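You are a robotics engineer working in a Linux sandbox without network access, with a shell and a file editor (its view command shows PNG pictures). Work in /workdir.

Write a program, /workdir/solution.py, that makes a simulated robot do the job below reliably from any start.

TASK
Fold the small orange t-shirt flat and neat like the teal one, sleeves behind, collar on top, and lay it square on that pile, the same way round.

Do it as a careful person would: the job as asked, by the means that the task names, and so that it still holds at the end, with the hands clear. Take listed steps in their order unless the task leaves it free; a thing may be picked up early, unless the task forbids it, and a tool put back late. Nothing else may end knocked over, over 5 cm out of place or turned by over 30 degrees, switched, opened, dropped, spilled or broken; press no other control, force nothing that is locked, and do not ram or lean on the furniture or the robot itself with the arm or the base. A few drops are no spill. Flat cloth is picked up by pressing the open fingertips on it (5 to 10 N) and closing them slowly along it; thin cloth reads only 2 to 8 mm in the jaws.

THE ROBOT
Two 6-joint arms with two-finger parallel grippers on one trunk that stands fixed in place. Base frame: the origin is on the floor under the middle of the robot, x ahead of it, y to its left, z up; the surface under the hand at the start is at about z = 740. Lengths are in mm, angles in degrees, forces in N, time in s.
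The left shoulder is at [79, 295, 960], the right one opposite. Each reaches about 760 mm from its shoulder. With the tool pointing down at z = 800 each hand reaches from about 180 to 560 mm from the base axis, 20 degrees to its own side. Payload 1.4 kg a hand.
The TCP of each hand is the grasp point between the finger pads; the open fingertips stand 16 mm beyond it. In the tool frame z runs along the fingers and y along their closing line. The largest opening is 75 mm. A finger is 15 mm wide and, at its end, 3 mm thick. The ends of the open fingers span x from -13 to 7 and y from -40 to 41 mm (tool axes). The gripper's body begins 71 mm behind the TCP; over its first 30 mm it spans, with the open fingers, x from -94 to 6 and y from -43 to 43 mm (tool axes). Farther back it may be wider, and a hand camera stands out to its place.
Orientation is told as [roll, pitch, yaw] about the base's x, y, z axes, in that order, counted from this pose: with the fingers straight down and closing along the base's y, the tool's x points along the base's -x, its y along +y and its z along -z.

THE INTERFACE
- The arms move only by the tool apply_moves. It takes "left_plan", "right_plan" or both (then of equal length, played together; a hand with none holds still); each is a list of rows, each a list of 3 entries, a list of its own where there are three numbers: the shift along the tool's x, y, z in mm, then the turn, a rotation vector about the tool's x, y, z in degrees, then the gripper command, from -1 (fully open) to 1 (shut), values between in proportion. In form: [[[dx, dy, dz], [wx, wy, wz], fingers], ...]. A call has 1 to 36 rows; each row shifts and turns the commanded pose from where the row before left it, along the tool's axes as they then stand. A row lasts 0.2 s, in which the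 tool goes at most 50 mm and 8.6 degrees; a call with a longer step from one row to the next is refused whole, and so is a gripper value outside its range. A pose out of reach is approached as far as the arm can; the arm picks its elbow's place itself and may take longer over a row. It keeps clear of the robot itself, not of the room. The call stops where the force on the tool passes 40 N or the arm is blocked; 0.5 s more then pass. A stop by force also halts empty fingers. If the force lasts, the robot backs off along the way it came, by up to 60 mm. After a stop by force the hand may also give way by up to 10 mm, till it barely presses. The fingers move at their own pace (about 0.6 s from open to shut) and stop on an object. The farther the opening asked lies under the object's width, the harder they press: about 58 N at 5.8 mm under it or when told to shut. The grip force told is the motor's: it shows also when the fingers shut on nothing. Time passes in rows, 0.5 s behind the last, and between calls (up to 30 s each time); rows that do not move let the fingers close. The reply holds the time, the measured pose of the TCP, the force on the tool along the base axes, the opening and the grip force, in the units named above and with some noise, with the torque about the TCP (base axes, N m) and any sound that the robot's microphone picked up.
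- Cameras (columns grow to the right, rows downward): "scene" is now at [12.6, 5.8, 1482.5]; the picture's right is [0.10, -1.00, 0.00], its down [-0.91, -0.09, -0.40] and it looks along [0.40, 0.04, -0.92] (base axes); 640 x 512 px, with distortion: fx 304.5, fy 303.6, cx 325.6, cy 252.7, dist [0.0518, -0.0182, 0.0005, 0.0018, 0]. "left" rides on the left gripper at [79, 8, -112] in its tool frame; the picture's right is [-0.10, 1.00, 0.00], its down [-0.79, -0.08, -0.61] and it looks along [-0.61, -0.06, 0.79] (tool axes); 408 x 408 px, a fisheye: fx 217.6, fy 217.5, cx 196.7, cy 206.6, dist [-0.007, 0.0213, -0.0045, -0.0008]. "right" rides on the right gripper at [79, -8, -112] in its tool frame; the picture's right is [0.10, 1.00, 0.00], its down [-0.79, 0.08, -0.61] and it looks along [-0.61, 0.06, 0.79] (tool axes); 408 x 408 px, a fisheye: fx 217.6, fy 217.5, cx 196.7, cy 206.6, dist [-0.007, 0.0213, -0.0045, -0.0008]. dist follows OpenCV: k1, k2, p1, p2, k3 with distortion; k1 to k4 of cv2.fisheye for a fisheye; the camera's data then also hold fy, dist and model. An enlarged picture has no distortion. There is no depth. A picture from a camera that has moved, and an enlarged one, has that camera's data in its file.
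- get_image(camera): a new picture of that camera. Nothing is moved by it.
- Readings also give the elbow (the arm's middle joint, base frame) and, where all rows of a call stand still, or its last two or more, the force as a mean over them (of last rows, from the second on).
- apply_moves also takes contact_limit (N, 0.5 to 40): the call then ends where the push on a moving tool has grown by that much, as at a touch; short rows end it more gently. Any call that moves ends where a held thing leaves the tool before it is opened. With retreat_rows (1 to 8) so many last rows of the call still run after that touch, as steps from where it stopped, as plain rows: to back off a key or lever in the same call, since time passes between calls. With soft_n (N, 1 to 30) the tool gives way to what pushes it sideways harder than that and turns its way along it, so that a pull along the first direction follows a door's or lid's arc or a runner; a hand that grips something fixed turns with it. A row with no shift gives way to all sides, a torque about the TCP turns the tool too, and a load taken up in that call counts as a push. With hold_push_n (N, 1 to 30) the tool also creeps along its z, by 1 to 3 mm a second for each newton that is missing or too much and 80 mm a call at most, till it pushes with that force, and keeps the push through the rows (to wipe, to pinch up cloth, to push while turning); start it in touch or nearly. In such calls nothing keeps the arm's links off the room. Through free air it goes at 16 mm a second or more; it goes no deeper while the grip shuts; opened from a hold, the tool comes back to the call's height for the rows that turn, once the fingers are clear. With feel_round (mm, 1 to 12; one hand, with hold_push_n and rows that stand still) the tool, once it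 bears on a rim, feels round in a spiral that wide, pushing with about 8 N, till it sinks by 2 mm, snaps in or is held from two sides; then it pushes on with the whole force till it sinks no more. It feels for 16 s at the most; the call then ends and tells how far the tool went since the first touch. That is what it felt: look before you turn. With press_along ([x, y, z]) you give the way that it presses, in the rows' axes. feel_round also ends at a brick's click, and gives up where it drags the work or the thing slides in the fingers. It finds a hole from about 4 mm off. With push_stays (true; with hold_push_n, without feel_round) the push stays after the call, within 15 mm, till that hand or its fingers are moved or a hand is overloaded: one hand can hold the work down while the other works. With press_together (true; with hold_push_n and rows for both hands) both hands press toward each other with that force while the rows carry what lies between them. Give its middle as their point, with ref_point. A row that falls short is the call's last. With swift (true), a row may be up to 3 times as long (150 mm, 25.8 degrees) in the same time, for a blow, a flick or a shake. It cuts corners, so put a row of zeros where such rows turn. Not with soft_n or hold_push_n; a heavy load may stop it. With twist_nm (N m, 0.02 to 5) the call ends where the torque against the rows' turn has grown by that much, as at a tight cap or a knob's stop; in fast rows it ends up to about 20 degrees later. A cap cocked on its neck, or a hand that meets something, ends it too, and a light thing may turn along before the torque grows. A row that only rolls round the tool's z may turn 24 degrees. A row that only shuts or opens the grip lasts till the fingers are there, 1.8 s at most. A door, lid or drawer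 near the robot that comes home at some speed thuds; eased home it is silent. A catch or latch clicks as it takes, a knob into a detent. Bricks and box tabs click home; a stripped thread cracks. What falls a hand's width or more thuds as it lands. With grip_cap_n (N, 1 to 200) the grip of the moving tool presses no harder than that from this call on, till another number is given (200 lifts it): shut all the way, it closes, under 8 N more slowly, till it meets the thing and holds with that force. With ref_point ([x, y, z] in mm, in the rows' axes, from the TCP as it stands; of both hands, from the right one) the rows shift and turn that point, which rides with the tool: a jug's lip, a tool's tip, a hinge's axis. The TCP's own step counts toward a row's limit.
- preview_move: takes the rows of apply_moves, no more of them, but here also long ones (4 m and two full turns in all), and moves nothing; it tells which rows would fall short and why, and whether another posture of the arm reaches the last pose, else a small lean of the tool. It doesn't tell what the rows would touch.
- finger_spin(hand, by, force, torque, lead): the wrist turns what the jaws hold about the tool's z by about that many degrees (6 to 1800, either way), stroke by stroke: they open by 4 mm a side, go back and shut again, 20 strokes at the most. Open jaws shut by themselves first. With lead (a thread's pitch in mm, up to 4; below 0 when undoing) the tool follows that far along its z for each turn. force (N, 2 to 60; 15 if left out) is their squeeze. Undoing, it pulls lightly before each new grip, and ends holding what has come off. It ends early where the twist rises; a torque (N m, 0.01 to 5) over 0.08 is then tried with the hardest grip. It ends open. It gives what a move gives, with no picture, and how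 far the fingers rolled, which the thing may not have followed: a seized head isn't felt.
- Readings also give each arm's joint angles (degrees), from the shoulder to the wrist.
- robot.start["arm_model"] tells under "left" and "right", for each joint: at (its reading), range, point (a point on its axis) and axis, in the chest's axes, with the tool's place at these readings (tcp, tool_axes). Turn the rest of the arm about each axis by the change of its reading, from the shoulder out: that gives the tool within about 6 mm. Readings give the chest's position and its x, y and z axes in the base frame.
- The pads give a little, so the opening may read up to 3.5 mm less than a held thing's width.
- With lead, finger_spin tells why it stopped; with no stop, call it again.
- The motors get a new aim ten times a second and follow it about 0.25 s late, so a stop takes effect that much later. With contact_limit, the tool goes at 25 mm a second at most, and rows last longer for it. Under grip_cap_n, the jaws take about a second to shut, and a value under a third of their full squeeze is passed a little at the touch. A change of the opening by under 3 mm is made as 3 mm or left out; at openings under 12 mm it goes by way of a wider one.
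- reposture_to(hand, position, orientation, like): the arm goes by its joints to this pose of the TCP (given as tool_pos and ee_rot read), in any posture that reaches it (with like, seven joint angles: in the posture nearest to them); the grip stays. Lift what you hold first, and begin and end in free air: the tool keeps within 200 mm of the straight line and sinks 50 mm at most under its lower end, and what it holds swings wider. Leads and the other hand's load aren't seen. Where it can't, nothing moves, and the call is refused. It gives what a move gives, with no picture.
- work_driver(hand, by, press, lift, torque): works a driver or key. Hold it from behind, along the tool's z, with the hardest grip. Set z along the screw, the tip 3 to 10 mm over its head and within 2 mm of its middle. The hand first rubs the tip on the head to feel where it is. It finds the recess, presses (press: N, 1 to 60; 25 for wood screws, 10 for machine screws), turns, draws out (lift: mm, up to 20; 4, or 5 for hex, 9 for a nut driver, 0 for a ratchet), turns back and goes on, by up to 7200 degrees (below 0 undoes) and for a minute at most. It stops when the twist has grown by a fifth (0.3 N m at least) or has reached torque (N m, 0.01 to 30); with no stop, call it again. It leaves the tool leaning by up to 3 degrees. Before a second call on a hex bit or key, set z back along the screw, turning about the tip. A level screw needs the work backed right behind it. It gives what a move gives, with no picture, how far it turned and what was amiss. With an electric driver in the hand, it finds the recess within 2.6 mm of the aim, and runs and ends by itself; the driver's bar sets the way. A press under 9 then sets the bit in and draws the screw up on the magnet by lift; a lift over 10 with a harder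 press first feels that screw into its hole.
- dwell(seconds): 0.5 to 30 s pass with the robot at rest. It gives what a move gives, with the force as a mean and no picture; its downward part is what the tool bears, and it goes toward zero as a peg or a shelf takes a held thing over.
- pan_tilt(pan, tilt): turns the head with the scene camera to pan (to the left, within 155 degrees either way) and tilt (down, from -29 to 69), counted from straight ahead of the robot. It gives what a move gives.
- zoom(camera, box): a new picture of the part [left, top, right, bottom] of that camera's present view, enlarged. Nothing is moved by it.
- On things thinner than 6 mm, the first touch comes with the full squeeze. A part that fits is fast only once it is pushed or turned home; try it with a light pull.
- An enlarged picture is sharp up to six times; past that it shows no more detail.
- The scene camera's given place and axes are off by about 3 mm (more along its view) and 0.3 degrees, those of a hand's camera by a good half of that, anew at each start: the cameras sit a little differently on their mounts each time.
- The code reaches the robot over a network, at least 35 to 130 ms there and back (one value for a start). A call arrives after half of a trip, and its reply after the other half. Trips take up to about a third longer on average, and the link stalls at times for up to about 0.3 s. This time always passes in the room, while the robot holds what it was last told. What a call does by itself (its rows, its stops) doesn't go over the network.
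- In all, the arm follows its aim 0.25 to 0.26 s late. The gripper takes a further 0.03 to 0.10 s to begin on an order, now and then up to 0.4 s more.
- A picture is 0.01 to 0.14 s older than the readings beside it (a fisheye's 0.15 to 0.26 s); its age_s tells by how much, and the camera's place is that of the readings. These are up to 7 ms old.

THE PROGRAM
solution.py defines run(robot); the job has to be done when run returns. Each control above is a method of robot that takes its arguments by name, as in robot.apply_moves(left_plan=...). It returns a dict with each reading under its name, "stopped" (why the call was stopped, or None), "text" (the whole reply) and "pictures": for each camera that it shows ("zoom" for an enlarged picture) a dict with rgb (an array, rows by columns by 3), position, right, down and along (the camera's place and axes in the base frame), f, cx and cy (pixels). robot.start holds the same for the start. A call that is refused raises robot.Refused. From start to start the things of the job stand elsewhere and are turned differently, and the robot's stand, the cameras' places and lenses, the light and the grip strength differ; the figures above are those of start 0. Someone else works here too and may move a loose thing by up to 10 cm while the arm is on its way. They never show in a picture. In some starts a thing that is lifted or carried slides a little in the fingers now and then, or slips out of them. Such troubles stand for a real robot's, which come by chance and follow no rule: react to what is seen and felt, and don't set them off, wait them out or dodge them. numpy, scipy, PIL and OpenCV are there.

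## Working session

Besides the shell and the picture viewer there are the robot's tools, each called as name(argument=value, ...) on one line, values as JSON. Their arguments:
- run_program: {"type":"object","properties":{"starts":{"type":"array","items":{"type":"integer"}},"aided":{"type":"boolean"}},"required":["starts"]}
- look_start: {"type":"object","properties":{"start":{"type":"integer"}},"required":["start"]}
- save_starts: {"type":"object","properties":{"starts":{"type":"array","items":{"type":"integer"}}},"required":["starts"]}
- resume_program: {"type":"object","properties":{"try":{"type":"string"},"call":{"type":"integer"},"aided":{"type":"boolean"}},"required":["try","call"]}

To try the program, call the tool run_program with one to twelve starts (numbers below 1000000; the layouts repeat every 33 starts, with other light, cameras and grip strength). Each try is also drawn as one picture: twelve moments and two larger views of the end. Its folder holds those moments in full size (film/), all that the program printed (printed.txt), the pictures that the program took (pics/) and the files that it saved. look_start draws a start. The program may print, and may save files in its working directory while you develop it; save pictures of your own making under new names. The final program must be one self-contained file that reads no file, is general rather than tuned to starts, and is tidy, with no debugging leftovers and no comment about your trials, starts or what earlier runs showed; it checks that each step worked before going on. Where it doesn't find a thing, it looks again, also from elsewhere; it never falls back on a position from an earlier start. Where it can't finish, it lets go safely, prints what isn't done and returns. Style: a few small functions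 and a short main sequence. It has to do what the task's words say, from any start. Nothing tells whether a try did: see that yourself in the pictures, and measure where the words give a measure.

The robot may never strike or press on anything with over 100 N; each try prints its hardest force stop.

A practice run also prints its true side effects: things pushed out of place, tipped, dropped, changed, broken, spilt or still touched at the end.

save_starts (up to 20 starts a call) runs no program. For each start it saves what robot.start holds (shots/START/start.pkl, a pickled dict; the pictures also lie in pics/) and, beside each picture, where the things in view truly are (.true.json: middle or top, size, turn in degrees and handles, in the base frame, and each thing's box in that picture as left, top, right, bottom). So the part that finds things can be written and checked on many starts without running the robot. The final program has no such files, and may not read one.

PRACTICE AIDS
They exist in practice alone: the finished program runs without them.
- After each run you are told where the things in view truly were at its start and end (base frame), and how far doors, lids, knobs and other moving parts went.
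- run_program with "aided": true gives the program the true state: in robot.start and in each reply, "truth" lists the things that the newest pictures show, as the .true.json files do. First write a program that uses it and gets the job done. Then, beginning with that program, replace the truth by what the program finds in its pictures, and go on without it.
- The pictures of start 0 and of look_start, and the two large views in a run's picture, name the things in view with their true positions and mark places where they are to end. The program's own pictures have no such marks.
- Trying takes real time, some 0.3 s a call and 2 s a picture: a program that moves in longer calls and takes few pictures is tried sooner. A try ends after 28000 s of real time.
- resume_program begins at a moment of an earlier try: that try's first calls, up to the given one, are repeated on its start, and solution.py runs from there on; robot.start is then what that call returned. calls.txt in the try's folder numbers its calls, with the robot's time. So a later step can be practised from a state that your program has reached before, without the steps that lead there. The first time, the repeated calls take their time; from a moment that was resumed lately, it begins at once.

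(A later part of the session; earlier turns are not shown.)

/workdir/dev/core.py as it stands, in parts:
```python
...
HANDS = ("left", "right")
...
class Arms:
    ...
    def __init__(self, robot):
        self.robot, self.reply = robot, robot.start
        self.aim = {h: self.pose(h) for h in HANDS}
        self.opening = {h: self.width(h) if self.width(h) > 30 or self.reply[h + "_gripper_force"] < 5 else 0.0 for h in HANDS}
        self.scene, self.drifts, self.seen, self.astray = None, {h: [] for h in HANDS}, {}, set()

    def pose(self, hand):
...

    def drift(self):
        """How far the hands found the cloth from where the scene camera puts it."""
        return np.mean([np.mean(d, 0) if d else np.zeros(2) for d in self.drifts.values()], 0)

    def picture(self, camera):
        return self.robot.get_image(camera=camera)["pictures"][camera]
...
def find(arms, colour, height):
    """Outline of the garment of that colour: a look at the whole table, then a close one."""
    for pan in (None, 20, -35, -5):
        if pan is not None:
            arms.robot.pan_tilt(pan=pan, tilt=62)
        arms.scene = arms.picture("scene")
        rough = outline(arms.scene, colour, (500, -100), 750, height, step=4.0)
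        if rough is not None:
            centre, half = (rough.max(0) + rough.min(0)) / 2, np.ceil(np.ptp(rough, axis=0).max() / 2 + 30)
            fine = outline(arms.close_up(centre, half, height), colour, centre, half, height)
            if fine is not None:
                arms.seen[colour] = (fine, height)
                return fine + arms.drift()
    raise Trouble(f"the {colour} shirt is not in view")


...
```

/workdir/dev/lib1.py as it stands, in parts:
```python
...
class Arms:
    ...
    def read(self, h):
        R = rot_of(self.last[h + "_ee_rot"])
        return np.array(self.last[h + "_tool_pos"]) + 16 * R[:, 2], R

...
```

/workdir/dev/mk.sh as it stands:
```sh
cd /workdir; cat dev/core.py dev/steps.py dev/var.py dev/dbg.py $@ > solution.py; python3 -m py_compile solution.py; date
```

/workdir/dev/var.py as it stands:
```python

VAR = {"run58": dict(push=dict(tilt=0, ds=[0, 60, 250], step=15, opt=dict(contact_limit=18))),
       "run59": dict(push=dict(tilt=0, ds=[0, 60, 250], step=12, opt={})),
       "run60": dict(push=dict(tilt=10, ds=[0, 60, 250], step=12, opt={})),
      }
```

```bash
cd /workdir; cat dev/steps.py; cat dev/dbg.py
```

```text
# ---------------------------------------------------------------- folding

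def half_width(s):
    """Half the width of the folded strip; it tapers, since the collar end spreads when it is turned over."""
    return np.interp(s, [0, LENGTH], CFG["half"])


def slide(arms, frame, goal, spots, points, spread, low):
    """Presses both hands on the shirt and slides it from one frame to the other, keeping its outline beyond low."""
    swing, middle = wrap(goal.angle - frame.angle), np.mean(spots, 0)
    start, end = frame.at(*middle), goal.at(*middle)
    shares = np.linspace(0, 1, int(max(abs(swing) / 7, np.linalg.norm(end - start) / 25, 2)) + 2)
    centres = [start + t * (end - start) for t in shares]
    for t, centre in zip(shares[1:], centres[1:]):
        centre[:2] = np.maximum(centre[:2], low - ((points - start[:2]) @ turn(UP, swing * t)[:2, :2].T).min(0))
    paths = {}
    for hand, spot in zip(HANDS, spots):
        arm = frame.at(*spot) - start
        tips = [c + turn(UP, swing * t) @ (arm + spread * min(4 * t, 1) * unit(heading(arm))) for c, t in zip(centres, shares)]
        yaw = heading(tips[len(tips) // 2] - SHOULDER[hand]) - swing / 2
        paths[hand] = [(p, lean(hand, p, tool(yaw + swing * t))) for p, t in zip(tips, shares)]
    if arms.approach({h: p[0] for h, p in paths.items()}, 0, 35):
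        arms.press(HANDS, CFG["firm"])
        DBG("slide")
        for i in range(1, len(shares), 4):
            arms.move({h: [(np.append(p[:2], arms.aim[h][0][2]), axes) for p, axes in path[i:i + 4]] for h, path in paths.items()})
            if i + 4 < len(shares):
                arms.bear(HANDS, CFG["firm"])
        lag = {h: (arms.aim[h][0] - arms.pose(h)[0]) * [1, 1, 0] for h in HANDS}
        arms.shift(lag, step=20)
        DBG("slid")
        arms.shift({h: 30 * UP - lag[h] for h in HANDS}, step=20)
    arms.leave()


def survey(arms, model, angles):
    """The frame and outline of the orange shirt, if it has the shape of the model, else None."""
    points = find(arms, "orange", 3 if np.ptp(model[:, 1]) > 250 else 7)
    frame, gap = fit(model, points, angles)
    REPORT(frame, points, gap)
    return (frame, points) if gap < 9 else None


def bring(arms, model, goal, spots, spread, low):
    """Slides the shirt till it lies at the goal, with the hands at these spots of it; gives its frame and outline."""
    angles = range(0, 360, 30) if spots is None else range(-15, 136, 30)
    for attempt in range(5):
        seen = survey(arms, model, angles)
        if seen is None:
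            raise Trouble("the shirt does not lie as it should for the next fold")
        frame, points = seen
        swing = wrap(goal.angle - frame.angle)
        if max(abs(swing) / 7, np.linalg.norm(frame.at(225, 0) - goal.at(225, 0)) / 30) < (1 if attempt < 3 else 1.7):
            return seen
        across = 140 * unit(90 - swing / 2 - frame.angle)[:2]
        slide(arms, frame, goal, spots or [(245, 0) + across, (245, 0) - across], points, spread, low)
    raise Trouble("the shirt could not be slid into place")


def by_outline(arms, hand, spot, points):
    """What a hand on the flat shirt lacks to its spot, and the slope of its closing line."""
    tip, axes = arms.pose(hand)
    error = hand_error(arms.picture(hand), tip, points)
    if error is None:
        return spot - tip, 0.0
    arms.drifts[hand].append(arms.drift() - error[0][:2])
    return spot - tip - error[0], (error[1] @ axes)[2, 1] if hand == "left" else 0.0


def by_edge(arms, hand, spot, outward, reach):
    """What a hand lacks to its spot, where the cloth reaches so far toward its outer finger, and its slope."""
    tip, axes = arms.pose(hand)
    line = axes[:, 1] * np.sign(axes[:, 1] @ outward[hand])
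    seen = cloth_end(arms.picture(hand), tip, line)
    miss = spot - tip
    return miss if seen is None else miss + (np.clip(seen - reach, -12, 12) - miss @ line) * line, axes[2, 1]


def pinch(arms, poses, height, firm, guide):
    """Sets the open fingertips level on the cloth, as the guide corrects them, and pinches it up.

    Gives each hand's offset from its pose, or None if a hand holds nothing."""
    if not arms.approach(poses, OPENING, height):
        return None
    aims = {h: (2 * p - arms.pose(h)[0], arms.aim[h][1]) for h, (p, _) in poses.items()}
    for last in (False, False, True):
        arms.move({h: [(np.append(p[:2], TABLE + height), axes)] for h, (p, axes) in aims.items()})
        arms.press(list(aims), firm)
        errors, aims = {h: guide(arms, h, poses[h][0]) for h in aims}, {}
        DBG("pressed %s" % {h: m[:2].round().tolist() + [round(np.degrees(t), 1)] for h, (m, t) in errors.items()})
        for hand, (miss, slope) in errors.items():
            tip, axes = arms.aim[hand]
            if not last and (np.linalg.norm(miss[:2]) > 3.5 or abs(slope) > 0.026):
                aims[hand] = (tip + miss, turn(np.cross(UP, axes[:, 1]), np.degrees(slope)) @ axes)
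        if not aims:
            break
        arms.shift({h: UP * (TABLE + height - arms.aim[h][0][2]) for h in aims})
    offsets = {h: (arms.pose(h)[0] - p) * [1, 1, 0] for h, (p, _) in poses.items()}
    for hand in HANDS:
        arms.grip([hand], 0)
        if not arms.holding([hand]):
            break
    else:
        DBG("shut")
        arms.shift({h: UP * (TABLE + 18 - arms.aim[h][0][2]) for h in HANDS})
    DBG("lifted %s" % arms.drift().round(1))
    if arms.holding():
        return offsets
    arms.grip(HANDS, OPENING)


def arc(start, end, rise, count, roundness=2.0):
    """Points on an arch from start to end: a flattened half circle, or more pointed if less round."""
    turns = np.linspace(0, np.pi, count + 1)[1:]
    heights = rise * (1 - np.abs(np.cos(turns)) ** roundness) ** (1 / roundness) + 8 * (turns < 2)
    return [start + (end - start) * (1 - np.cos(t)) / 2 + z * UP for t, z in zip(turns, heights)]


def lay_over(arms, paths, wipes, about=None):
    """Takes the pinched cloth along the paths and wipes it off the fingers; after an early slip lays it back."""
    over = arms.move(paths)
    if not over:
        reached = int(np.argmin([np.linalg.norm(p - arms.pose("left")[0]) for p, _ in paths["left"]]))
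        over = reached > len(paths["left"]) / 2
        arms.move({h: path[reached:] if over else path[reached::-1] for h, path in paths.items()})
    DBG("over")
    arms.grip(HANDS, 14 if over else OPENING)
    if over:
        arms.draw(wipes, 15, about)
    return over


def fold_side(arms, frame, points, side, attempt):
    """Folds one side over with its sleeve, a hand at the hem and a hand at the cuff."""
    local = frame.local(points)
    seam = side * edge(local, 1, side, 15, 90)(14)
    hem = edge(local, 0, -1, *sorted((side * 110, side * 155)))(side * 150)
    depth = np.max(side * local[:, 1]) - CFG['cuff']
    cuff = local[side * local[:, 1] > depth, 0]
    spots = {"left": ((cuff.min() + cuff.max()) / 2, depth), "right": (hem + 14, seam - 9)}
    poses, paths = {}, {}
    for hand, (s, v) in spots.items():
        line = half_width(s) if side > 0 else 2 * half_width(s) - edge(local, 1, 1, 20, 400)(s)
        height = 18 if side < 0 and hand == "left" else 14
        start, end = frame.at(s, side * (v - OPENING / 2)), frame.at(s, side * (2 * (line + 7) - v + OPENING), height)
        tips = [start] + arc(start, end, 0.7 * (v - OPENING - line), 12)
        axes = max((tool(frame.angle + a) for a in (0, 180)), key=lambda o: min(margin(hand, p, o) for p in tips))
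        poses[hand], *paths[hand] = [(p + 3 * axes[:, 0], axes) for p in tips]
    offsets = pinch(arms, poses, 18, CFG["hard"] + 0.15 * attempt, partial(by_outline, points=points))
    if offsets is None:
        return False
    paths = {h: [(p + offsets[h], lean(h, p + offsets[h], axes, frame.s)) for p, axes in paths[h]] for h in HANDS}
    return lay_over(arms, paths, {"left": -side * 60 * frame.v, "right": -side * 25 * frame.v}, frame.s)


def fold_collar(arms, frame, points, attempt):
    """Takes the strip by its shoulders and folds the collar half over onto the hem half."""
    V = CFG["collar"]
    local = frame.local(points)
    line = (edge(local, 0, -1, -70, 70)(0) + LENGTH - 20) / 2
    poses, paths, wipes, outward = {}, {}, {}, {}
    for hand, side in SIDE.items():
        out = unit(side * 50)[:2]
        inner = np.array([427, edge(local, 1, side, 330, 410)(415)]) - out * (OPENING + 1)
        start = frame.at(*inner + out * OPENING / 2)
        end = frame.at(2 * line - inner[0] + V["short"], inner[1] + side * V["taut"], 26)
        path = []
        for t in np.linspace(0, 1, 21):
            p = start + (end - start) * (1 - np.cos(np.pi * t)) / 2 + UP * 0.8 * (inner[0] - line) * np.sin(np.pi * t)
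            p = p + frame.v * V["skew"] * np.interp(t, [0, 0.45, 0.7, 1], [0, 1, 1, 0])
            yaw = frame.angle - side * np.interp(t, [0, 0.5, 1], [40, 90, 110])
            towards = frame.angle - side * np.interp(t, [0, 0.4], [40, 90])
            axes = turn(unit(towards - 90), 34) @ tool(yaw)
            axes = lean(hand, p, axes, None if t else axes[:, 1])
            path.append((p + 3 * axes[:, 0], axes))
        poses[hand], *paths[hand] = path
        wipes[hand], outward[hand] = -40 * unit(frame.angle - side * 35), unit(frame.angle + side * 50)
    guide = partial(by_edge, outward=outward, reach=V["reach"] + 2 * attempt)
    return pinch(arms, poses, 21, CFG["hard"], guide) is not None and lay_over(arms, paths, wipes)


def fold(arms, name, how, *place):
    """Brings the shirt into place and makes a fold; looks and tries again where the cloth was not taken."""
    for attempt in range(4):
        done = how(arms, *bring(arms, *place), attempt=attempt)
        arms.leave()
        if done:
            return
    raise Trouble(f"the {name} is not folded over")


# ---------------------------------------------------------------- stacking

def rectangle(points):
    """Frame at the middle of a folded shirt, its s pointing away from the robot, and its size."""
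    frame = Frame(points.mean(0), (cv2.minAreaRect(points.astype(np.float32))[2] + 45) % 90 - 45)
    left, right = (edge(frame.local(points), 1, side, -65, 75) for side in (1, -1))
    frame = Frame(frame.at(0, (left(0) + right(0)) / 2), frame.angle + np.degrees(np.arctan((left[1] + right[1]) / 2)))
    local = frame.local(points)
    return Frame(frame.at((local[:, 0].max() + local[:, 0].min()) / 2, 0), frame.angle), np.ptp(local, axis=0)


def push_pose(tip, yaw):
    """Pose of the right hand, as upright as it can be, with the flat side of its fingers to a thing behind that heading."""
    options = [(abs(tilt) + 3 * abs(roll), tool(yaw, tilt, roll)) for tilt in range(-20, 21, 5) for roll in range(-30, 31, 3)]
    axes = min(options, key=lambda o: o[0] + 20 * max(0, 4 - margin("right", tip, o[1])))[1]
    return tip, axes


def push(arms, pile, goal):
    """Pushes the pile toward the goal, with both open fingers at the foot of one of its long sides."""
    most = abs(goal.origin[1] - pile.origin[1]) / 5
    swing = np.clip(goal.angle - pile.angle, -most, most)
    along, aside = Frame(pile.origin, pile.angle + swing / 2).local(goal.origin)
    facing = 90 * np.sign(aside if abs(aside) > 15 else -400 - pile.origin[1])
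    ahead = max(abs(aside), abs(aside) / 2 + (abs(along) > 30) * min(abs(along), 60), 1)
    across = -facing / 90 * np.clip(1.3 * along, -0.6 * ahead, 0.6 * ahead)
    spot = np.clip(-(across * 95 + 95 ** 2 * np.radians(swing)) / ahead, -60, 60)
    midway, path = Frame(pile.origin, pile.angle + facing + swing / 2), []
    for t, gap, z in [(0, 45, 0)] + [(t, 0, 4) for t in np.linspace(0, 1, 7)] + [(1, 35, 15)]:
        frame = Frame(midway.at(t * ahead, t * across), pile.angle + facing + t * swing)
        tip = frame.at(-95 - gap, spot, z)
        path.append(push_pose(tip + UP * np.linalg.norm((tip - SHOULDER["right"])[:2]) / 70, frame.angle - 2 * facing))
    opening = 11 / max(11 / 75, *(abs(axes[2, 1]) for _, axes in path))
    path = [(tip + UP * abs(axes[2, 1]) * opening / 2, axes) for tip, axes in path]
    print("push", facing, round(ahead), round(across), round(spot), round(swing), "open", round(opening), "z", path[0][1][:, 2].round(2), path[1][1][:, 2].round(2), path[-1][1][:, 2].round(2))
    if arms.approach({"right": path[0]}, opening, 25) and arms.move({"right": path[:2]}, step=10):
        DBG("beside", cams=["right"])
        arms.move({"right": path[2:-1]}, step=CFG["pace"])
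        DBG("pushed", cams=["right"])
        arms.draw({"right": path[-1][0] - path[-2][0]}, 15)
    arms.leave(["right"], 150)


def spare(pile):
    """How far a pile lies inside the region where both hands can lay a shirt on it, clear of the packet."""
    stretch = np.linalg.norm((pile.at(95, 72) - SHOULDER["left"])[:2])
    twist = pile.angle - heading(pile.at(-125, -72) - SHOULDER["right"])
    return min(700 - stretch, 3 * (40 - twist), pile.origin[0] - 365, -105 - max(pile.at(s, 95)[1] for s in (-115, 115)))


def workplace(pile):
    """The place within that region to which the pile is pushed most easily, or None if it lies there."""
    def effort(work):
        along, aside = Frame(pile.origin, (pile.angle + work.angle) / 2).local(work.origin)
        swing, room = abs(work.angle - pile.angle), spare(work)
        hard = 20 * max(0, swing - abs(aside) / 6) + 10 * max(0, abs(along) - abs(aside) / 3)
        return abs(aside) + 4 * abs(along) + 2 * swing + hard + 15 * max(0, 22 - room) + 100 * max(0, 8 - room)

    if spare(pile) < 0:
        return min((Frame((x, y), a) for x in range(360, 541, 10) for y in range(-340, -199, 10) for a in range(-16, 21, 4)), key=effort)


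def move_pile(arms, colour, height, goal):
    """Pushes the pile, topped by the shirt of that colour, till goal asks for no more; gives that shirt's frame and size."""
    for _ in range(7):
        frame, size = rectangle(find(arms, colour, height))
        place = goal(frame)
        print(colour, frame.origin.round(), round(frame.angle, 1), size.round(), place and ("goal", place.origin[:2].round(), round(place.angle)))
        if place is None:
            return frame, size
        push(arms, frame, place)
    raise Trouble("the pile could not be pushed into place")


def corner_pose(hand, tip, angle, inward):
    """Pose of a hand on a corner of the packet's fold: closing across the fold, leaning away from the other hand."""
    side = 1 if hand == "left" else -1
    options = [(abs(a) + b + c, turn(unit(angle - 90), b) @ tool(angle - side * (90 - c), inward + a))
               for a in range(-12, 13, 3) for b in range(0, 31, 5) for c in (0, 10, 20)]
    axes = min(options, key=lambda o: o[0] + 20 * max(0, 4 - margin(hand, tip, o[1])))[1]
    return tip + 3 * axes[:, 0], axes


def carry(arms, points, pile, length, attempt):
    """Takes the packet by the corners of its fold and draws it up onto the pile, its collar end trailing."""
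    V = CFG["two"]
    box, size = rectangle(points)
    print("packet", box.origin.round(), round(box.angle, 1), size.round())
    if size[0] > length + 50:
        raise Trouble("the shirt is not folded in half")
    local = box.local(points)
    crease = edge(local, 0, 1, -70, 70)
    left, right = (edge(local, 1, side, 30, 95)(95) - side * inset for side, inset in zip((1, -1), V["inset"]))
    spots = {h: box.at(crease(v) - V["reach"], v) for h, v in zip(HANDS, (left, right))}
    start = Frame((spots["left"] + spots["right"]) / 2, heading(spots["left"] - spots["right"]) - 90)
    end, span = Frame(pile.at(length / 2 - V["short"], 0), pile.angle), (left - right) / 2 + V["taut"]

    def through(frame, way, leans):
        paths = {h: [corner_pose(h, frame.at(s, side * span, z), frame.angle, inward) for s, z in way]
                 for h, side, inward in zip(HANDS, (1, -1), leans)}
        return arms.move(paths, step=V["step"]) or not arms.reply["stopped"]

    poses = {h: corner_pose(h, spots[h], box.angle, inward) for h, inward in zip(HANDS, (38, 25))}
    if pinch(arms, poses, 34, 1.0, partial(by_edge, outward=dict.fromkeys(HANDS, box.s), reach=V["reach"] + 3 * attempt)) is None:
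        return False
    H = V["h"]
    ready = min(end.local(start.at(22 - H, 0))[0], -length)
    laid = through(start, [(-15, 55), (-45, 95), (22 - H, H)], (38, 25)) and through(end, [(ready, H)], (48, 18))
    DBG("across", zoom=end.at(-250, 0), half=200)
    laid = laid and through(end, [(-160, H), (-100, H), (-35, H), (-17, H - 24), (-5, H - 48), (0, V["z"])], (48, 18))
    DBG("down")
    if not laid:
        arms.draw({h: 70 * end.s + UP * (TABLE + 60 - arms.aim[h][0][2]) for h in HANDS}, 20)
    arms.grip(HANDS, 24)
    arms.draw({h: side * 35 * end.v + 12 * end.s + 12 * UP for h, side in zip(HANDS, (1, -1))}, 12)
    return laid


def stack(arms):
    """Pushes the pile into reach of both hands, lays the packet on it and pushes the pile back to where it was."""
    home = rectangle(find(arms, "teal", 36))[0]
    top = ("teal", 36)
    try:
        for attempt in range(4):
            pile, size = move_pile(arms, *top, workplace)
            laid = carry(arms, find(arms, "orange", 14), pile, size[0], attempt)
            arms.leave(height=170)
            if laid:
                top = ("orange", 60)
                box = check(arms, pile, size)
                SIDEVIEW(arms, pile)
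                home = Frame(home.at(*pile.local(box.origin)), home.angle + np.clip(box.angle - pile.angle, -8, 8))
                return
        raise Trouble("the folded shirt is not on the pile")
    finally:
        move_pile(arms, *top, lambda f: home if np.linalg.norm(f.origin - home.origin) > 32 or abs(f.angle - home.angle) > 20 else None)


def check(arms, pile, size):
    """Measures the laid shirt against the one under it."""
    points = find(arms, "orange", 60)
    local = pile.local(points)
    box, dims = rectangle(points)
    print("LAID", pile.local(box.origin).round(), round(box.angle - pile.angle, 1), dims.round(), local.min(0).round(), local.max(0).round())
    return box


def run(robot):
    arms = Arms(robot)
    SETUP(arms)
    try:
        robot.pan_tilt(pan=-5, tilt=62)
        arms.leave(height=220)
        clear = find(arms, "teal", 36)[:, 1].max() + 30
        y, half = max(-175, clear + 20), half_width(LENGTH / 2)
        if CFG["stage"] < 1:
            fold(arms, "first side", partial(fold_side, side=1), pattern(), Frame((495, y), 90), None, 4, (-np.inf, clear))
            fold(arms, "second side", partial(fold_side, side=-1), pattern(v_high=half), Frame((330, y), 90), [(340, 30), (70, 30)], 0, (-np.inf, clear))
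        if CFG["stage"] < 2:
            fold(arms, "collar half", fold_collar, pattern(-half, half), Frame((226, 10), -2), [(380, 0), (50, 0)], 2, (215, clear))
        if CFG["stop"]:
            points = find(arms, "orange", 14)
            print("packet", rectangle(points)[1].round())
        else:
            stack(arms)
    except (Trouble, robot.Refused) as trouble:
        print("Not done:", trouble)
        arms.grip(HANDS, OPENING)
        arms.leave()

# ---- development hooks
import time, builtins, re
_log = open("log.txt", "w")
def print(*a, **k):
    builtins.print(*a, file=_log, flush=True, **k)
_T0 = time.time()
_A = []
CFG = dict(half=[88, 80], stage=0, stop=0, firm=0.85, hard=1.1, cuff=12, pace=22,
           collar=dict(short=6, taut=8, skew=35, reach=16),
           two=dict(reach=13, inset=(22, 15), taut=3, z=58, h=105, short=14, step=20))
def REPORT(frame, points, gap):
    local = frame.local(points)
    try: e = "v+ %s v- %s" % (edge(local, 1, 1, 20, 240)((20, 240)).round(), edge(local, 1, -1, 20, 240)((20, 240)).round())
    except Trouble: e = ""
    print("frame", frame.origin[:2].round(), round(frame.angle, 1), "gap %.1f" % gap, e, "ext", local.min(0).round(), local.max(0).round())
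def SETUP(arms):
    _A.append(arms)
    import os, re
    v = VAR.get("run%d" % int(re.findall(r"(\d+)_start", os.getcwd())[-1]), VAR.get(int(re.findall(r"start(\d+)", os.getcwd())[-1]), {}))
    print(v)
    for k, x in v.items():
        if isinstance(x, dict): CFG.setdefault(k, {}).update(x)
        else: CFG[k] = x
    if 'drift' in CFG: arms.drifts = {h: [np.array(CFG['drift'])] for h in HANDS}
def DBG(tag, cams=(), zoom=None, half=280):
    A = _A[0]; r = A.reply
    s = "%s t=%.0f/%.0f" % (tag, r["t"], time.time() - _T0)
    for h in HANDS:
        p, R = A.pose(h)
        if np.linalg.norm(p - A.PARK[h][0]) < 30: continue
        s += " | %s %s e%s F%s w%s" % (h[0], np.round(p).astype(int), np.round(p - A.aim[h][0]).astype(int), np.round(r[h + "_wrist_force"]).astype(int), r[h + "_grip_width"])
    print(s)
    for h in cams: A.picture(h)
    if zoom is not None: A.close_up(zoom, half)
_move = Arms.move
def _checked(self, paths, *a, **k):
    for h, path in paths.items():
        m = [margin(h, g[0], g[1]) for g in path]
        if min(m) < 0:
            g = path[int(np.argmin(m))]
            print("  !! margin", h, np.round(g[0]), np.round(joints(h, *g[:2])[0]), np.round(joints(h, *g[:2])[1]))
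    ok = _move(self, paths, *a, **k)
    if not ok: print("  stopped:", str(self.reply["stopped"])[:120], [l[:200] for l in self.reply["text"].split("\n") if "out of reach" in l])
    else:
        for h in paths:
            e = self.pose(h)[0] - self.aim[h][0]
            if np.linalg.norm(e) > 36: print("  !! off", h, np.round(self.aim[h][0]), np.round(e), repr([l for l in self.reply["text"].split("\n") if not re.match(r"(left_|right_|t:|chest|head)", l)])[:260])
    return ok
Arms.move = _checked

def SIDEVIEW(arms, pile):
    for tip, axes in ((pile.at(0, -215, 45), tool(pile.angle + 90 - 25, 48)), (pile.at(0, 215, 45), tool(pile.angle - 90 + 25, 48))):
        h = "right" if pile.local(tip)[1] < 0 else "left"
        arms.swing({h: (tip + 120 * UP, axes)}, 75)
        arms.move({h: [(tip + 30 * UP, lean(h, tip + 30 * UP, axes))]})
        arms.picture(h)
        arms.leave([h], 200)
```

```bash
cd /workdir; cat dev/dry.py; cat dev/pin3.py; cat dev/res.py; diff dev/steps.py dev/steps_051.py | head -300
```

```text
import sys,json,re,time,numpy as np
src=open('/workdir/dev/core.py').read()+open('/workdir/dev/steps.py').read()
exec(src)
d=open('/workdir/dev/dbg.py').read(); exec(d[d.index("CFG = dict("):d.index("def REPORT")])
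def DBG(*a,**k): pass
_print=print
class Fake:
    def __init__(s): s.log=[]; s.aim={}
    def move(s,paths,step=45,**k):
        for h,p in paths.items():
            for g in p:
                jump=np.degrees(Rotation.from_matrix(s.aim[h][1].T@g[1]).magnitude()) if h in s.aim else 0
                s.log.append((h,g[0],g[1],margin(h,g[0],g[1]),jump)); s.aim[h]=g[:2]
        return True
    def grip(s,*a): pass
    draw=Arms.draw
    def approach(s,poses,*a): return s.move({h:[p] for h,p in poses.items()})
    def leave(s,*a): pass
    def show(s,full=False):
        for h in HANDS:
            L=[l for l in s.log if l[0]==h]
            if not L: continue
            if full:
                for l in L: _print('   ',h,l[1].round(),'z',l[2][:,2].round(2),'m',round(l[3]),'jump',round(l[4]))
            else: _print('   ',h[0],'min m',round(min(l[3] for l in L)),'at',int(np.argmin([l[3] for l in L])),'jump',round(max(l[4] for l in L)),end='')
        _print()
def pinch(arms,poses,*a):
    arms.move({h:[p] for h,p in poses.items()}); return {h:np.zeros(3) for h in HANDS}
def world(F,m): return np.array([F.at(*p)[:2] for p in m])
def box(F,l,w):
    m=np.zeros((600,600),np.uint8); m[10:10+l,300-w//2:300+w//2]=1
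    return world(F,cv2.findContours(m,0,1)[0][0][:,0,::-1]-[10.,300.])
import sys,glob,re
for run in sys.argv[1].split(','):
  for d in sorted(glob.glob(f'/workdir/runs/{run}_start*'),key=lambda d:int(d.split('start')[-1])):
    st=1; out=[]
    for l in open(d+'/log.txt'):
        if l.startswith('lifted'): out.append('%s%s'%('?abCK'[min(st,4)],'/'.join(re.findall(r'w([\d.]+)',l))))
        if l.startswith('over'): st+=1
        if l.startswith('  stopped'): out.append('STOP')
        if l.startswith('packet'): out.append(re.sub(r'[ .]+',' ',l[l.rindex('['):].strip()))
        if l.startswith('LAID'): out.append(re.sub(r' +',' ',l.strip()).replace('. ',' ').replace('.]',']'))
        if l.startswith('Not'): out.append('NOT')
    print(run,d.split('start')[-1].rjust(4),' '.join(o for o in out if len(sys.argv)<3 or o[0] not in sys.argv[2]))
# usage: res.py run [pattern]: short logs
import sys,glob,re
pat=sys.argv[2] if len(sys.argv)>2 else r"^(\{|frame|packet|LAID|Not|  |strays|teal|orange)"
for d in sorted(glob.glob(f'/workdir/runs/{sys.argv[1]}_start*'),key=lambda d:int(d.split('start')[-1])):
    print('==',d.split('start')[-1])
    for l in open(d+'/log.txt'):
        l=l.rstrip()
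        if l.startswith('lifted') and 'lifted' not in pat: print('   w',re.findall(r'w([\d.]+)',l), l.split(' t=')[0][7:])
        elif re.search(pat,l): print(re.sub(r' +',' ',l.replace(' 740.',''))[:150])
26,29c26
<         for i in range(1, len(shares), 4):
<             arms.move({h: [(np.append(p[:2], arms.aim[h][0][2]), axes) for p, axes in path[i:i + 4]] for h, path in paths.items()})
<             if i + 4 < len(shares):
<                 arms.bear(HANDS, CFG["firm"])
---
>         arms.move({h: [(np.append(p[:2], arms.aim[h][0][2]), axes) for p, axes in path[1:]] for h, path in paths.items()})
61,77c58,59
< def by_outline(arms, hand, spot, points):
<     """What a hand on the flat shirt lacks to its spot, and the slope of its closing line."""
<     tip, axes = arms.pose(hand)
<     error = hand_error(arms.picture(hand), tip, points)
<     if error is None:
<         return spot - tip, 0.0
<     arms.drifts[hand].append(arms.drift() - error[0][:2])
<     return spot - tip - error[0], (error[1] @ axes)[2, 1] if hand == "left" else 0.0
< 
< 
< def by_edge(arms, hand, spot, outward, reach):
<     """What a hand lacks to its spot, where the cloth reaches so far toward its outer finger, and its slope."""
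<     tip, axes = arms.pose(hand)
<     line = axes[:, 1] * np.sign(axes[:, 1] @ outward[hand])
<     seen = cloth_end(arms.picture(hand), tip, line)
<     miss = spot - tip
<     return miss if seen is None else miss + (np.clip(seen - reach, -12, 12) - miss @ line) * line, axes[2, 1]
---
> def pinch(arms, poses, height, firm, points=None):
>     """Pinches up the cloth at the poses, guided by the hand cameras if its outline is given.
79,83c61
< 
< def pinch(arms, poses, height, firm, guide):
<     """Sets the open fingertips level on the cloth, as the guide corrects them, and pinches it up.
< 
<     Gives each hand's offset from its pose, or None if a hand holds nothing."""
---
>     Gives each hand's aiming offset, or None if a hand holds nothing."""
86c64,65
<     aims = {h: (2 * p - arms.pose(h)[0], arms.aim[h][1]) for h, (p, _) in poses.items()}
---
>     aims = {h: 2 * p - arms.pose(h)[0] for h, (p, _) in poses.items()}
>     hands, drift = HANDS, arms.drift()
88,102c67,75
<         arms.move({h: [(np.append(p[:2], TABLE + height), axes)] for h, (p, axes) in aims.items()})
<         arms.press(list(aims), firm)
<         errors, aims = {h: guide(arms, h, poses[h][0]) for h in aims}, {}
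<         DBG("pressed %s" % {h: m[:2].round().tolist() + [round(np.degrees(t), 1)] for h, (m, t) in errors.items()})
<         for hand, (miss, slope) in errors.items():
<             tip, axes = arms.aim[hand]
<             if not last and (np.linalg.norm(miss[:2]) > 3.5 or abs(slope) > 0.026):
<                 aims[hand] = (tip + miss, turn(np.cross(UP, axes[:, 1]), np.degrees(slope)) @ axes)
<         if not aims:
<             break
<         arms.shift({h: UP * (TABLE + height - arms.aim[h][0][2]) for h in aims})
<     offsets = {h: (arms.pose(h)[0] - p) * [1, 1, 0] for h, (p, _) in poses.items()}
<     for hand in HANDS:
<         arms.grip([hand], 0)
<         if not arms.holding([hand]):
---
>         arms.move({h: [(np.append(aims[h][:2], TABLE + height), arms.aim[h][1])] for h in hands})
>         arms.press(hands, firm)
>         offsets = {h: (arms.pose(h)[0] - p) * [1, 1, 0] for h, (p, _) in poses.items()}
>         misses = {h: -offsets[h] if points is None else hand_offset(arms, h, points, poses[h][0]) for h in hands}
>         DBG("pressed %s" % {h: m if m is None else m[:2].round().tolist() for h, m in misses.items()})
>         hands = [h for h, m in misses.items() if m is not None and np.linalg.norm(m) > 3.5 and not last]
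>         if points is not None:
>             arms.drifts += [drift + (offsets[h] + m)[:2] for h, m in misses.items() if m is not None and h not in hands]
>         if not hands:
104,106c77,82
<     else:
<         DBG("shut")
<         arms.shift({h: UP * (TABLE + 18 - arms.aim[h][0][2]) for h in HANDS})
---
>         aims.update({h: arms.aim[h][0] + misses[h] for h in hands})
>         arms.shift({h: UP * (TABLE + height - arms.aim[h][0][2]) for h in hands})
>     if points is None: DBG("blind", cams=HANDS)
>     arms.grip(HANDS, 0)
>     DBG("shut")
>     arms.shift({h: UP * (TABLE + 18 - arms.aim[h][0][2]) for h in HANDS})
108,110c84,87
<     if arms.holding():
<         return offsets
<     arms.grip(HANDS, OPENING)
---
>     if not arms.holding():
>         arms.grip(HANDS, OPENING)
>         return None
>     return offsets
120c97
< def lay_over(arms, paths, wipes, about=None):
---
> def lay_over(arms, paths, wipes, about=None, **options):
122c99,103
<     over = arms.move(paths)
---
>     done = 0
>     for i in CFG["peek"] if len(paths["left"]) > 12 else []:
>         arms.move({h: p[done:i] for h, p in paths.items()}); done = i
>         DBG("peek", zoom=(430, 10), half=210)
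>     over = arms.move({h: p[done:] for h, p in paths.items()}, **options)
139c120
<     depth = np.max(side * local[:, 1]) - CFG['cuff']
---
>     depth = np.max(side * local[:, 1]) - 16
150c131,133
<     offsets = pinch(arms, poses, 18, CFG["hard"] + 0.15 * attempt, partial(by_outline, points=points))
---
>         roll = CFG["roll"][hand] + (0, -3, 3, -6)[attempt]
>         poses[hand] = (poses[hand][0], turn(frame.s, -side * roll) @ axes)
>     offsets = pinch(arms, poses, 18, CFG["hard"], points)
160c143
<     local = frame.local(points)
---
>     local, slant = frame.local(points), V["slant"]
162c145
<     poses, paths, wipes, outward = {}, {}, {}, {}
---
>     poses, paths, wipes = {}, {}, {}
164,167c147,151
<         out = unit(side * 50)[:2]
<         inner = np.array([427, edge(local, 1, side, 330, 410)(415)]) - out * (OPENING + 1)
<         start = frame.at(*inner + out * OPENING / 2)
<         end = frame.at(2 * line - inner[0] + V["short"], inner[1] + side * V["taut"], 26)
---
>         out = unit(side * slant)[:2]
>         corner = np.array([V["s"], edge(local, 1, side, 330, 410)(415) - side * V["inset"]]) - 5 * attempt * out
>         inner = corner - out * OPENING
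>         start = frame.at(*(corner + inner) / 2)
>         end = frame.at(2 * line - inner[0] + V["short"], inner[1] + side * V["taut"], V["z"])
169,174c153,158
<         for t in np.linspace(0, 1, 21):
<             p = start + (end - start) * (1 - np.cos(np.pi * t)) / 2 + UP * 0.8 * (inner[0] - line) * np.sin(np.pi * t)
<             p = p + frame.v * V["skew"] * np.interp(t, [0, 0.45, 0.7, 1], [0, 1, 1, 0])
<             yaw = frame.angle - side * np.interp(t, [0, 0.5, 1], [40, 90, 110])
<             towards = frame.angle - side * np.interp(t, [0, 0.4], [40, 90])
<             axes = turn(unit(towards - 90), 34) @ tool(yaw)
---
>         for t in [0] + V["ts"]:
>             p = start + (end - start) * (1 - np.cos(np.pi * t)) / 2 + UP * V["rise"][side < 0] * (inner[0] - line) * np.sin(np.pi * t)
>             p = p + frame.v * V["skew"][side < 0] * np.interp(t, V["knots"], [0, 1, 1, 0])
>             yaw = frame.angle - side * (90 - np.interp(t, [0, 0.5, 1], [slant, 0, -20]))
>             towards = frame.angle - side * np.interp(t, [0, 0.4], [90 - slant, 90])
>             axes = turn(unit(towards - 90), 34) @ tool(yaw, 0, side * V["roll"] * (t == 0))
178,180c162,163
<         wipes[hand], outward[hand] = -40 * unit(frame.angle - side * 35), unit(frame.angle + side * 50)
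<     guide = partial(by_edge, outward=outward, reach=V["reach"] + 2 * attempt)
<     return pinch(arms, poses, 21, CFG["hard"], guide) is not None and lay_over(arms, paths, wipes)
---
>         wipes[hand] = -40 * unit(frame.angle - side * 35)
>     return pinch(arms, poses, 21, CFG["hard"]) is not None and lay_over(arms, paths, wipes, swift=V["swift"])
205,206c188,189
<     """Pose of the right hand, as upright as it can be, with the flat side of its fingers to a thing behind that heading."""
<     options = [(abs(tilt) + 3 * abs(roll), tool(yaw, tilt, roll)) for tilt in range(-20, 21, 5) for roll in range(-30, 31, 3)]
---
>     """Pose of the right hand with the flat side of its fingers to a thing that lies against that heading."""
>     options = [(tilt + 3 * abs(roll), tool(yaw, tilt, roll)) for tilt in range(-15, 21, 5) for roll in range(-30, 31, 3)]
221c204
<     for t, gap, z in [(0, 45, 0)] + [(t, 0, 4) for t in np.linspace(0, 1, 7)] + [(1, 35, 15)]:
---
>     for t, gap, z in [(0, 45, -3)] + [(t, 0, 4) for t in np.linspace(0, 1, 7)] + [(1, 35, 15)]:
228c211
<     if arms.approach({"right": path[0]}, opening, 25) and arms.move({"right": path[:2]}, step=10):
---
>     if arms.approach({"right": path[0]}, opening, 0):
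230c213
<         arms.move({"right": path[2:-1]}, step=CFG["pace"])
---
>         arms.move({"right": path[1:-1]}, step=15, contact_limit=18)
243,244c226,227
< def workplace(pile):
<     """The place within that region to which the pile is pushed most easily, or None if it lies there."""
---
> def workplace(home):
>     """The place within that region to which the pile is pushed most easily."""
246,252c229,233
<         along, aside = Frame(pile.origin, (pile.angle + work.angle) / 2).local(work.origin)
<         swing, room = abs(work.angle - pile.angle), spare(work)
<         hard = 20 * max(0, swing - abs(aside) / 6) + 10 * max(0, abs(along) - abs(aside) / 3)
<         return abs(aside) + 4 * abs(along) + 2 * swing + hard + 15 * max(0, 22 - room) + 100 * max(0, 8 - room)
< 
<     if spare(pile) < 0:
<         return min((Frame((x, y), a) for x in range(360, 541, 10) for y in range(-340, -199, 10) for a in range(-16, 21, 4)), key=effort)
---
>         along, aside = Frame(home.origin, (home.angle + work.angle) / 2).local(work.origin)
>         swing = abs(work.angle - home.angle)
>         return abs(aside) + 4 * abs(along) + 2 * swing + 20 * max(0, swing - aside / 6) + 30 * max(0, 22 - spare(work))
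> 
>     return min((Frame((x, y), a) for x in range(360, 531, 10) for y in range(-340, -209, 10) for a in range(-16, 21, 4)), key=effort)
255,257c236,238
< def move_pile(arms, colour, height, goal):
<     """Pushes the pile, topped by the shirt of that colour, till goal asks for no more; gives that shirt's frame and size."""
<     for _ in range(7):
---
> def move_pile(arms, colour, height, goal, arrived):
>     """Pushes the pile, topped by the shirt of that colour, till it has arrived; gives that shirt's frame and size."""
>     for pushes in range(7):
259,261c240,241
<         place = goal(frame)
<         print(colour, frame.origin.round(), round(frame.angle, 1), size.round(), place and ("goal", place.origin[:2].round(), round(place.angle)))
<         if place is None:
---
>         print(colour, frame.origin.round(), round(frame.angle, 1), size.round(), "goal", goal.origin[:2].round(), round(goal.angle))
>         if arrived(frame, pushes):
263c243
<         push(arms, frame, place)
---
>         push(arms, frame, goal)
285,286c265,266
<     left, right = (edge(local, 1, side, 30, 95)(95) - side * inset for side, inset in zip((1, -1), V["inset"]))
<     spots = {h: box.at(crease(v) - V["reach"], v) for h, v in zip(HANDS, (left, right))}
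---
>     left, right = (edge(local, 1, side, 30, 95)(95) - side * V["inset"] for side in (1, -1))
>     spots = {h: box.at(crease(v) + V["out"] - 5 * attempt - OPENING / 2, v) for h, v in zip(HANDS, (left, right))}
293c273
<         return arms.move(paths, step=V["step"]) or not arms.reply["stopped"]
---
>         return arms.move(paths, step=V["step"])
296c276
<     if pinch(arms, poses, 34, 1.0, partial(by_edge, outward=dict.fromkeys(HANDS, box.s), reach=V["reach"] + 3 * attempt)) is None:
---
>     if pinch(arms, poses, 34, 1.0) is None:
317c297
<             pile, size = move_pile(arms, *top, workplace)
---
>             pile, size = move_pile(arms, *top, workplace(home), lambda frame, _: spare(frame) > 0)
324c304
<                 home = Frame(home.at(*pile.local(box.origin)), home.angle + np.clip(box.angle - pile.angle, -8, 8))
---
>                 home = Frame(home.at(*pile.local(box.origin)), home.angle + box.angle - pile.angle)
328c308
<         move_pile(arms, *top, lambda f: home if np.linalg.norm(f.origin - home.origin) > 32 or abs(f.angle - home.angle) > 20 else None)
---
>         move_pile(arms, *top, home, lambda frame, pushes: np.all(np.abs(home.local(frame.origin)) < (30, 16 + 3 * pushes)) and abs(frame.angle - home.angle) < 20)
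352c332
<             fold(arms, "collar half", fold_collar, pattern(-half, half), Frame((226, 10), -2), [(380, 0), (50, 0)], 2, (215, clear))
---
>             fold(arms, "collar half", fold_collar, pattern(-half, half), Frame((220, 10), -2), [(380, 0), (50, 0)], 2, (215, clear))
```

```bash
cd /workdir; python3 - <<'E'
import re
p='dev/core.py'; s=open(p).read()
s=s.replace('''        self.scene, self.drifts, self.seen, self.astray = None, {h: [] for h in HANDS}, {}, set()
''','''        self.scene, self.seen, self.astray = None, {}, set()
        self.drift, self.drifts = np.zeros(2), {h: [] for h in HANDS}
''')
s=s.replace('''    def drift(self):
        """How far the hands found the cloth from where the scene camera puts it."""
        return np.mean([np.mean(d, 0) if d else np.zeros(2) for d in self.drifts.values()], 0)

''','')
s=s.replace('''    """Outline of the garment of that colour: a look at the whole table, then a close one."""
''','''    """Outline of the garment of that colour, from a wide and a close look, shifted to where the hands have found things."""
    arms.drift = np.mean([np.mean(d, 0) if d else np.zeros(2) for d in arms.drifts.values()], 0)
''')
s=s.replace("return fine + arms.drift()","return fine + arms.drift")
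open(p,'w').write(s)
p='dev/steps.py'; s=open(p).read()
s=s.replace("arms.drift() - error[0][:2]","arms.drift - error[0][:2]").replace("arms.drift().round(1)","arms.drift.round(1)")
open(p,'w').write(s)
E
echo "
VAR = {}" > dev/var.py; bash dev/mk.sh; grep -n "drift" solution.py; python3 -m pyflakes solution.py 2>/dev/null | head
```

```text
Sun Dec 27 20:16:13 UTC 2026
213:        self.drift, self.drifts = np.zeros(2), {h: [] for h in HANDS}
336:    arms.drift = np.mean([np.mean(d, 0) if d else np.zeros(2) for d in arms.drifts.values()], 0)
347:                return fine + arms.drift
457:    arms.drifts[hand].append(arms.drift - error[0][:2])
497:    DBG("lifted %s" % arms.drift.round(1))
778:    if 'drift' in CFG: arms.drifts = {h: [np.array(CFG['drift'])] for h in HANDS}
```

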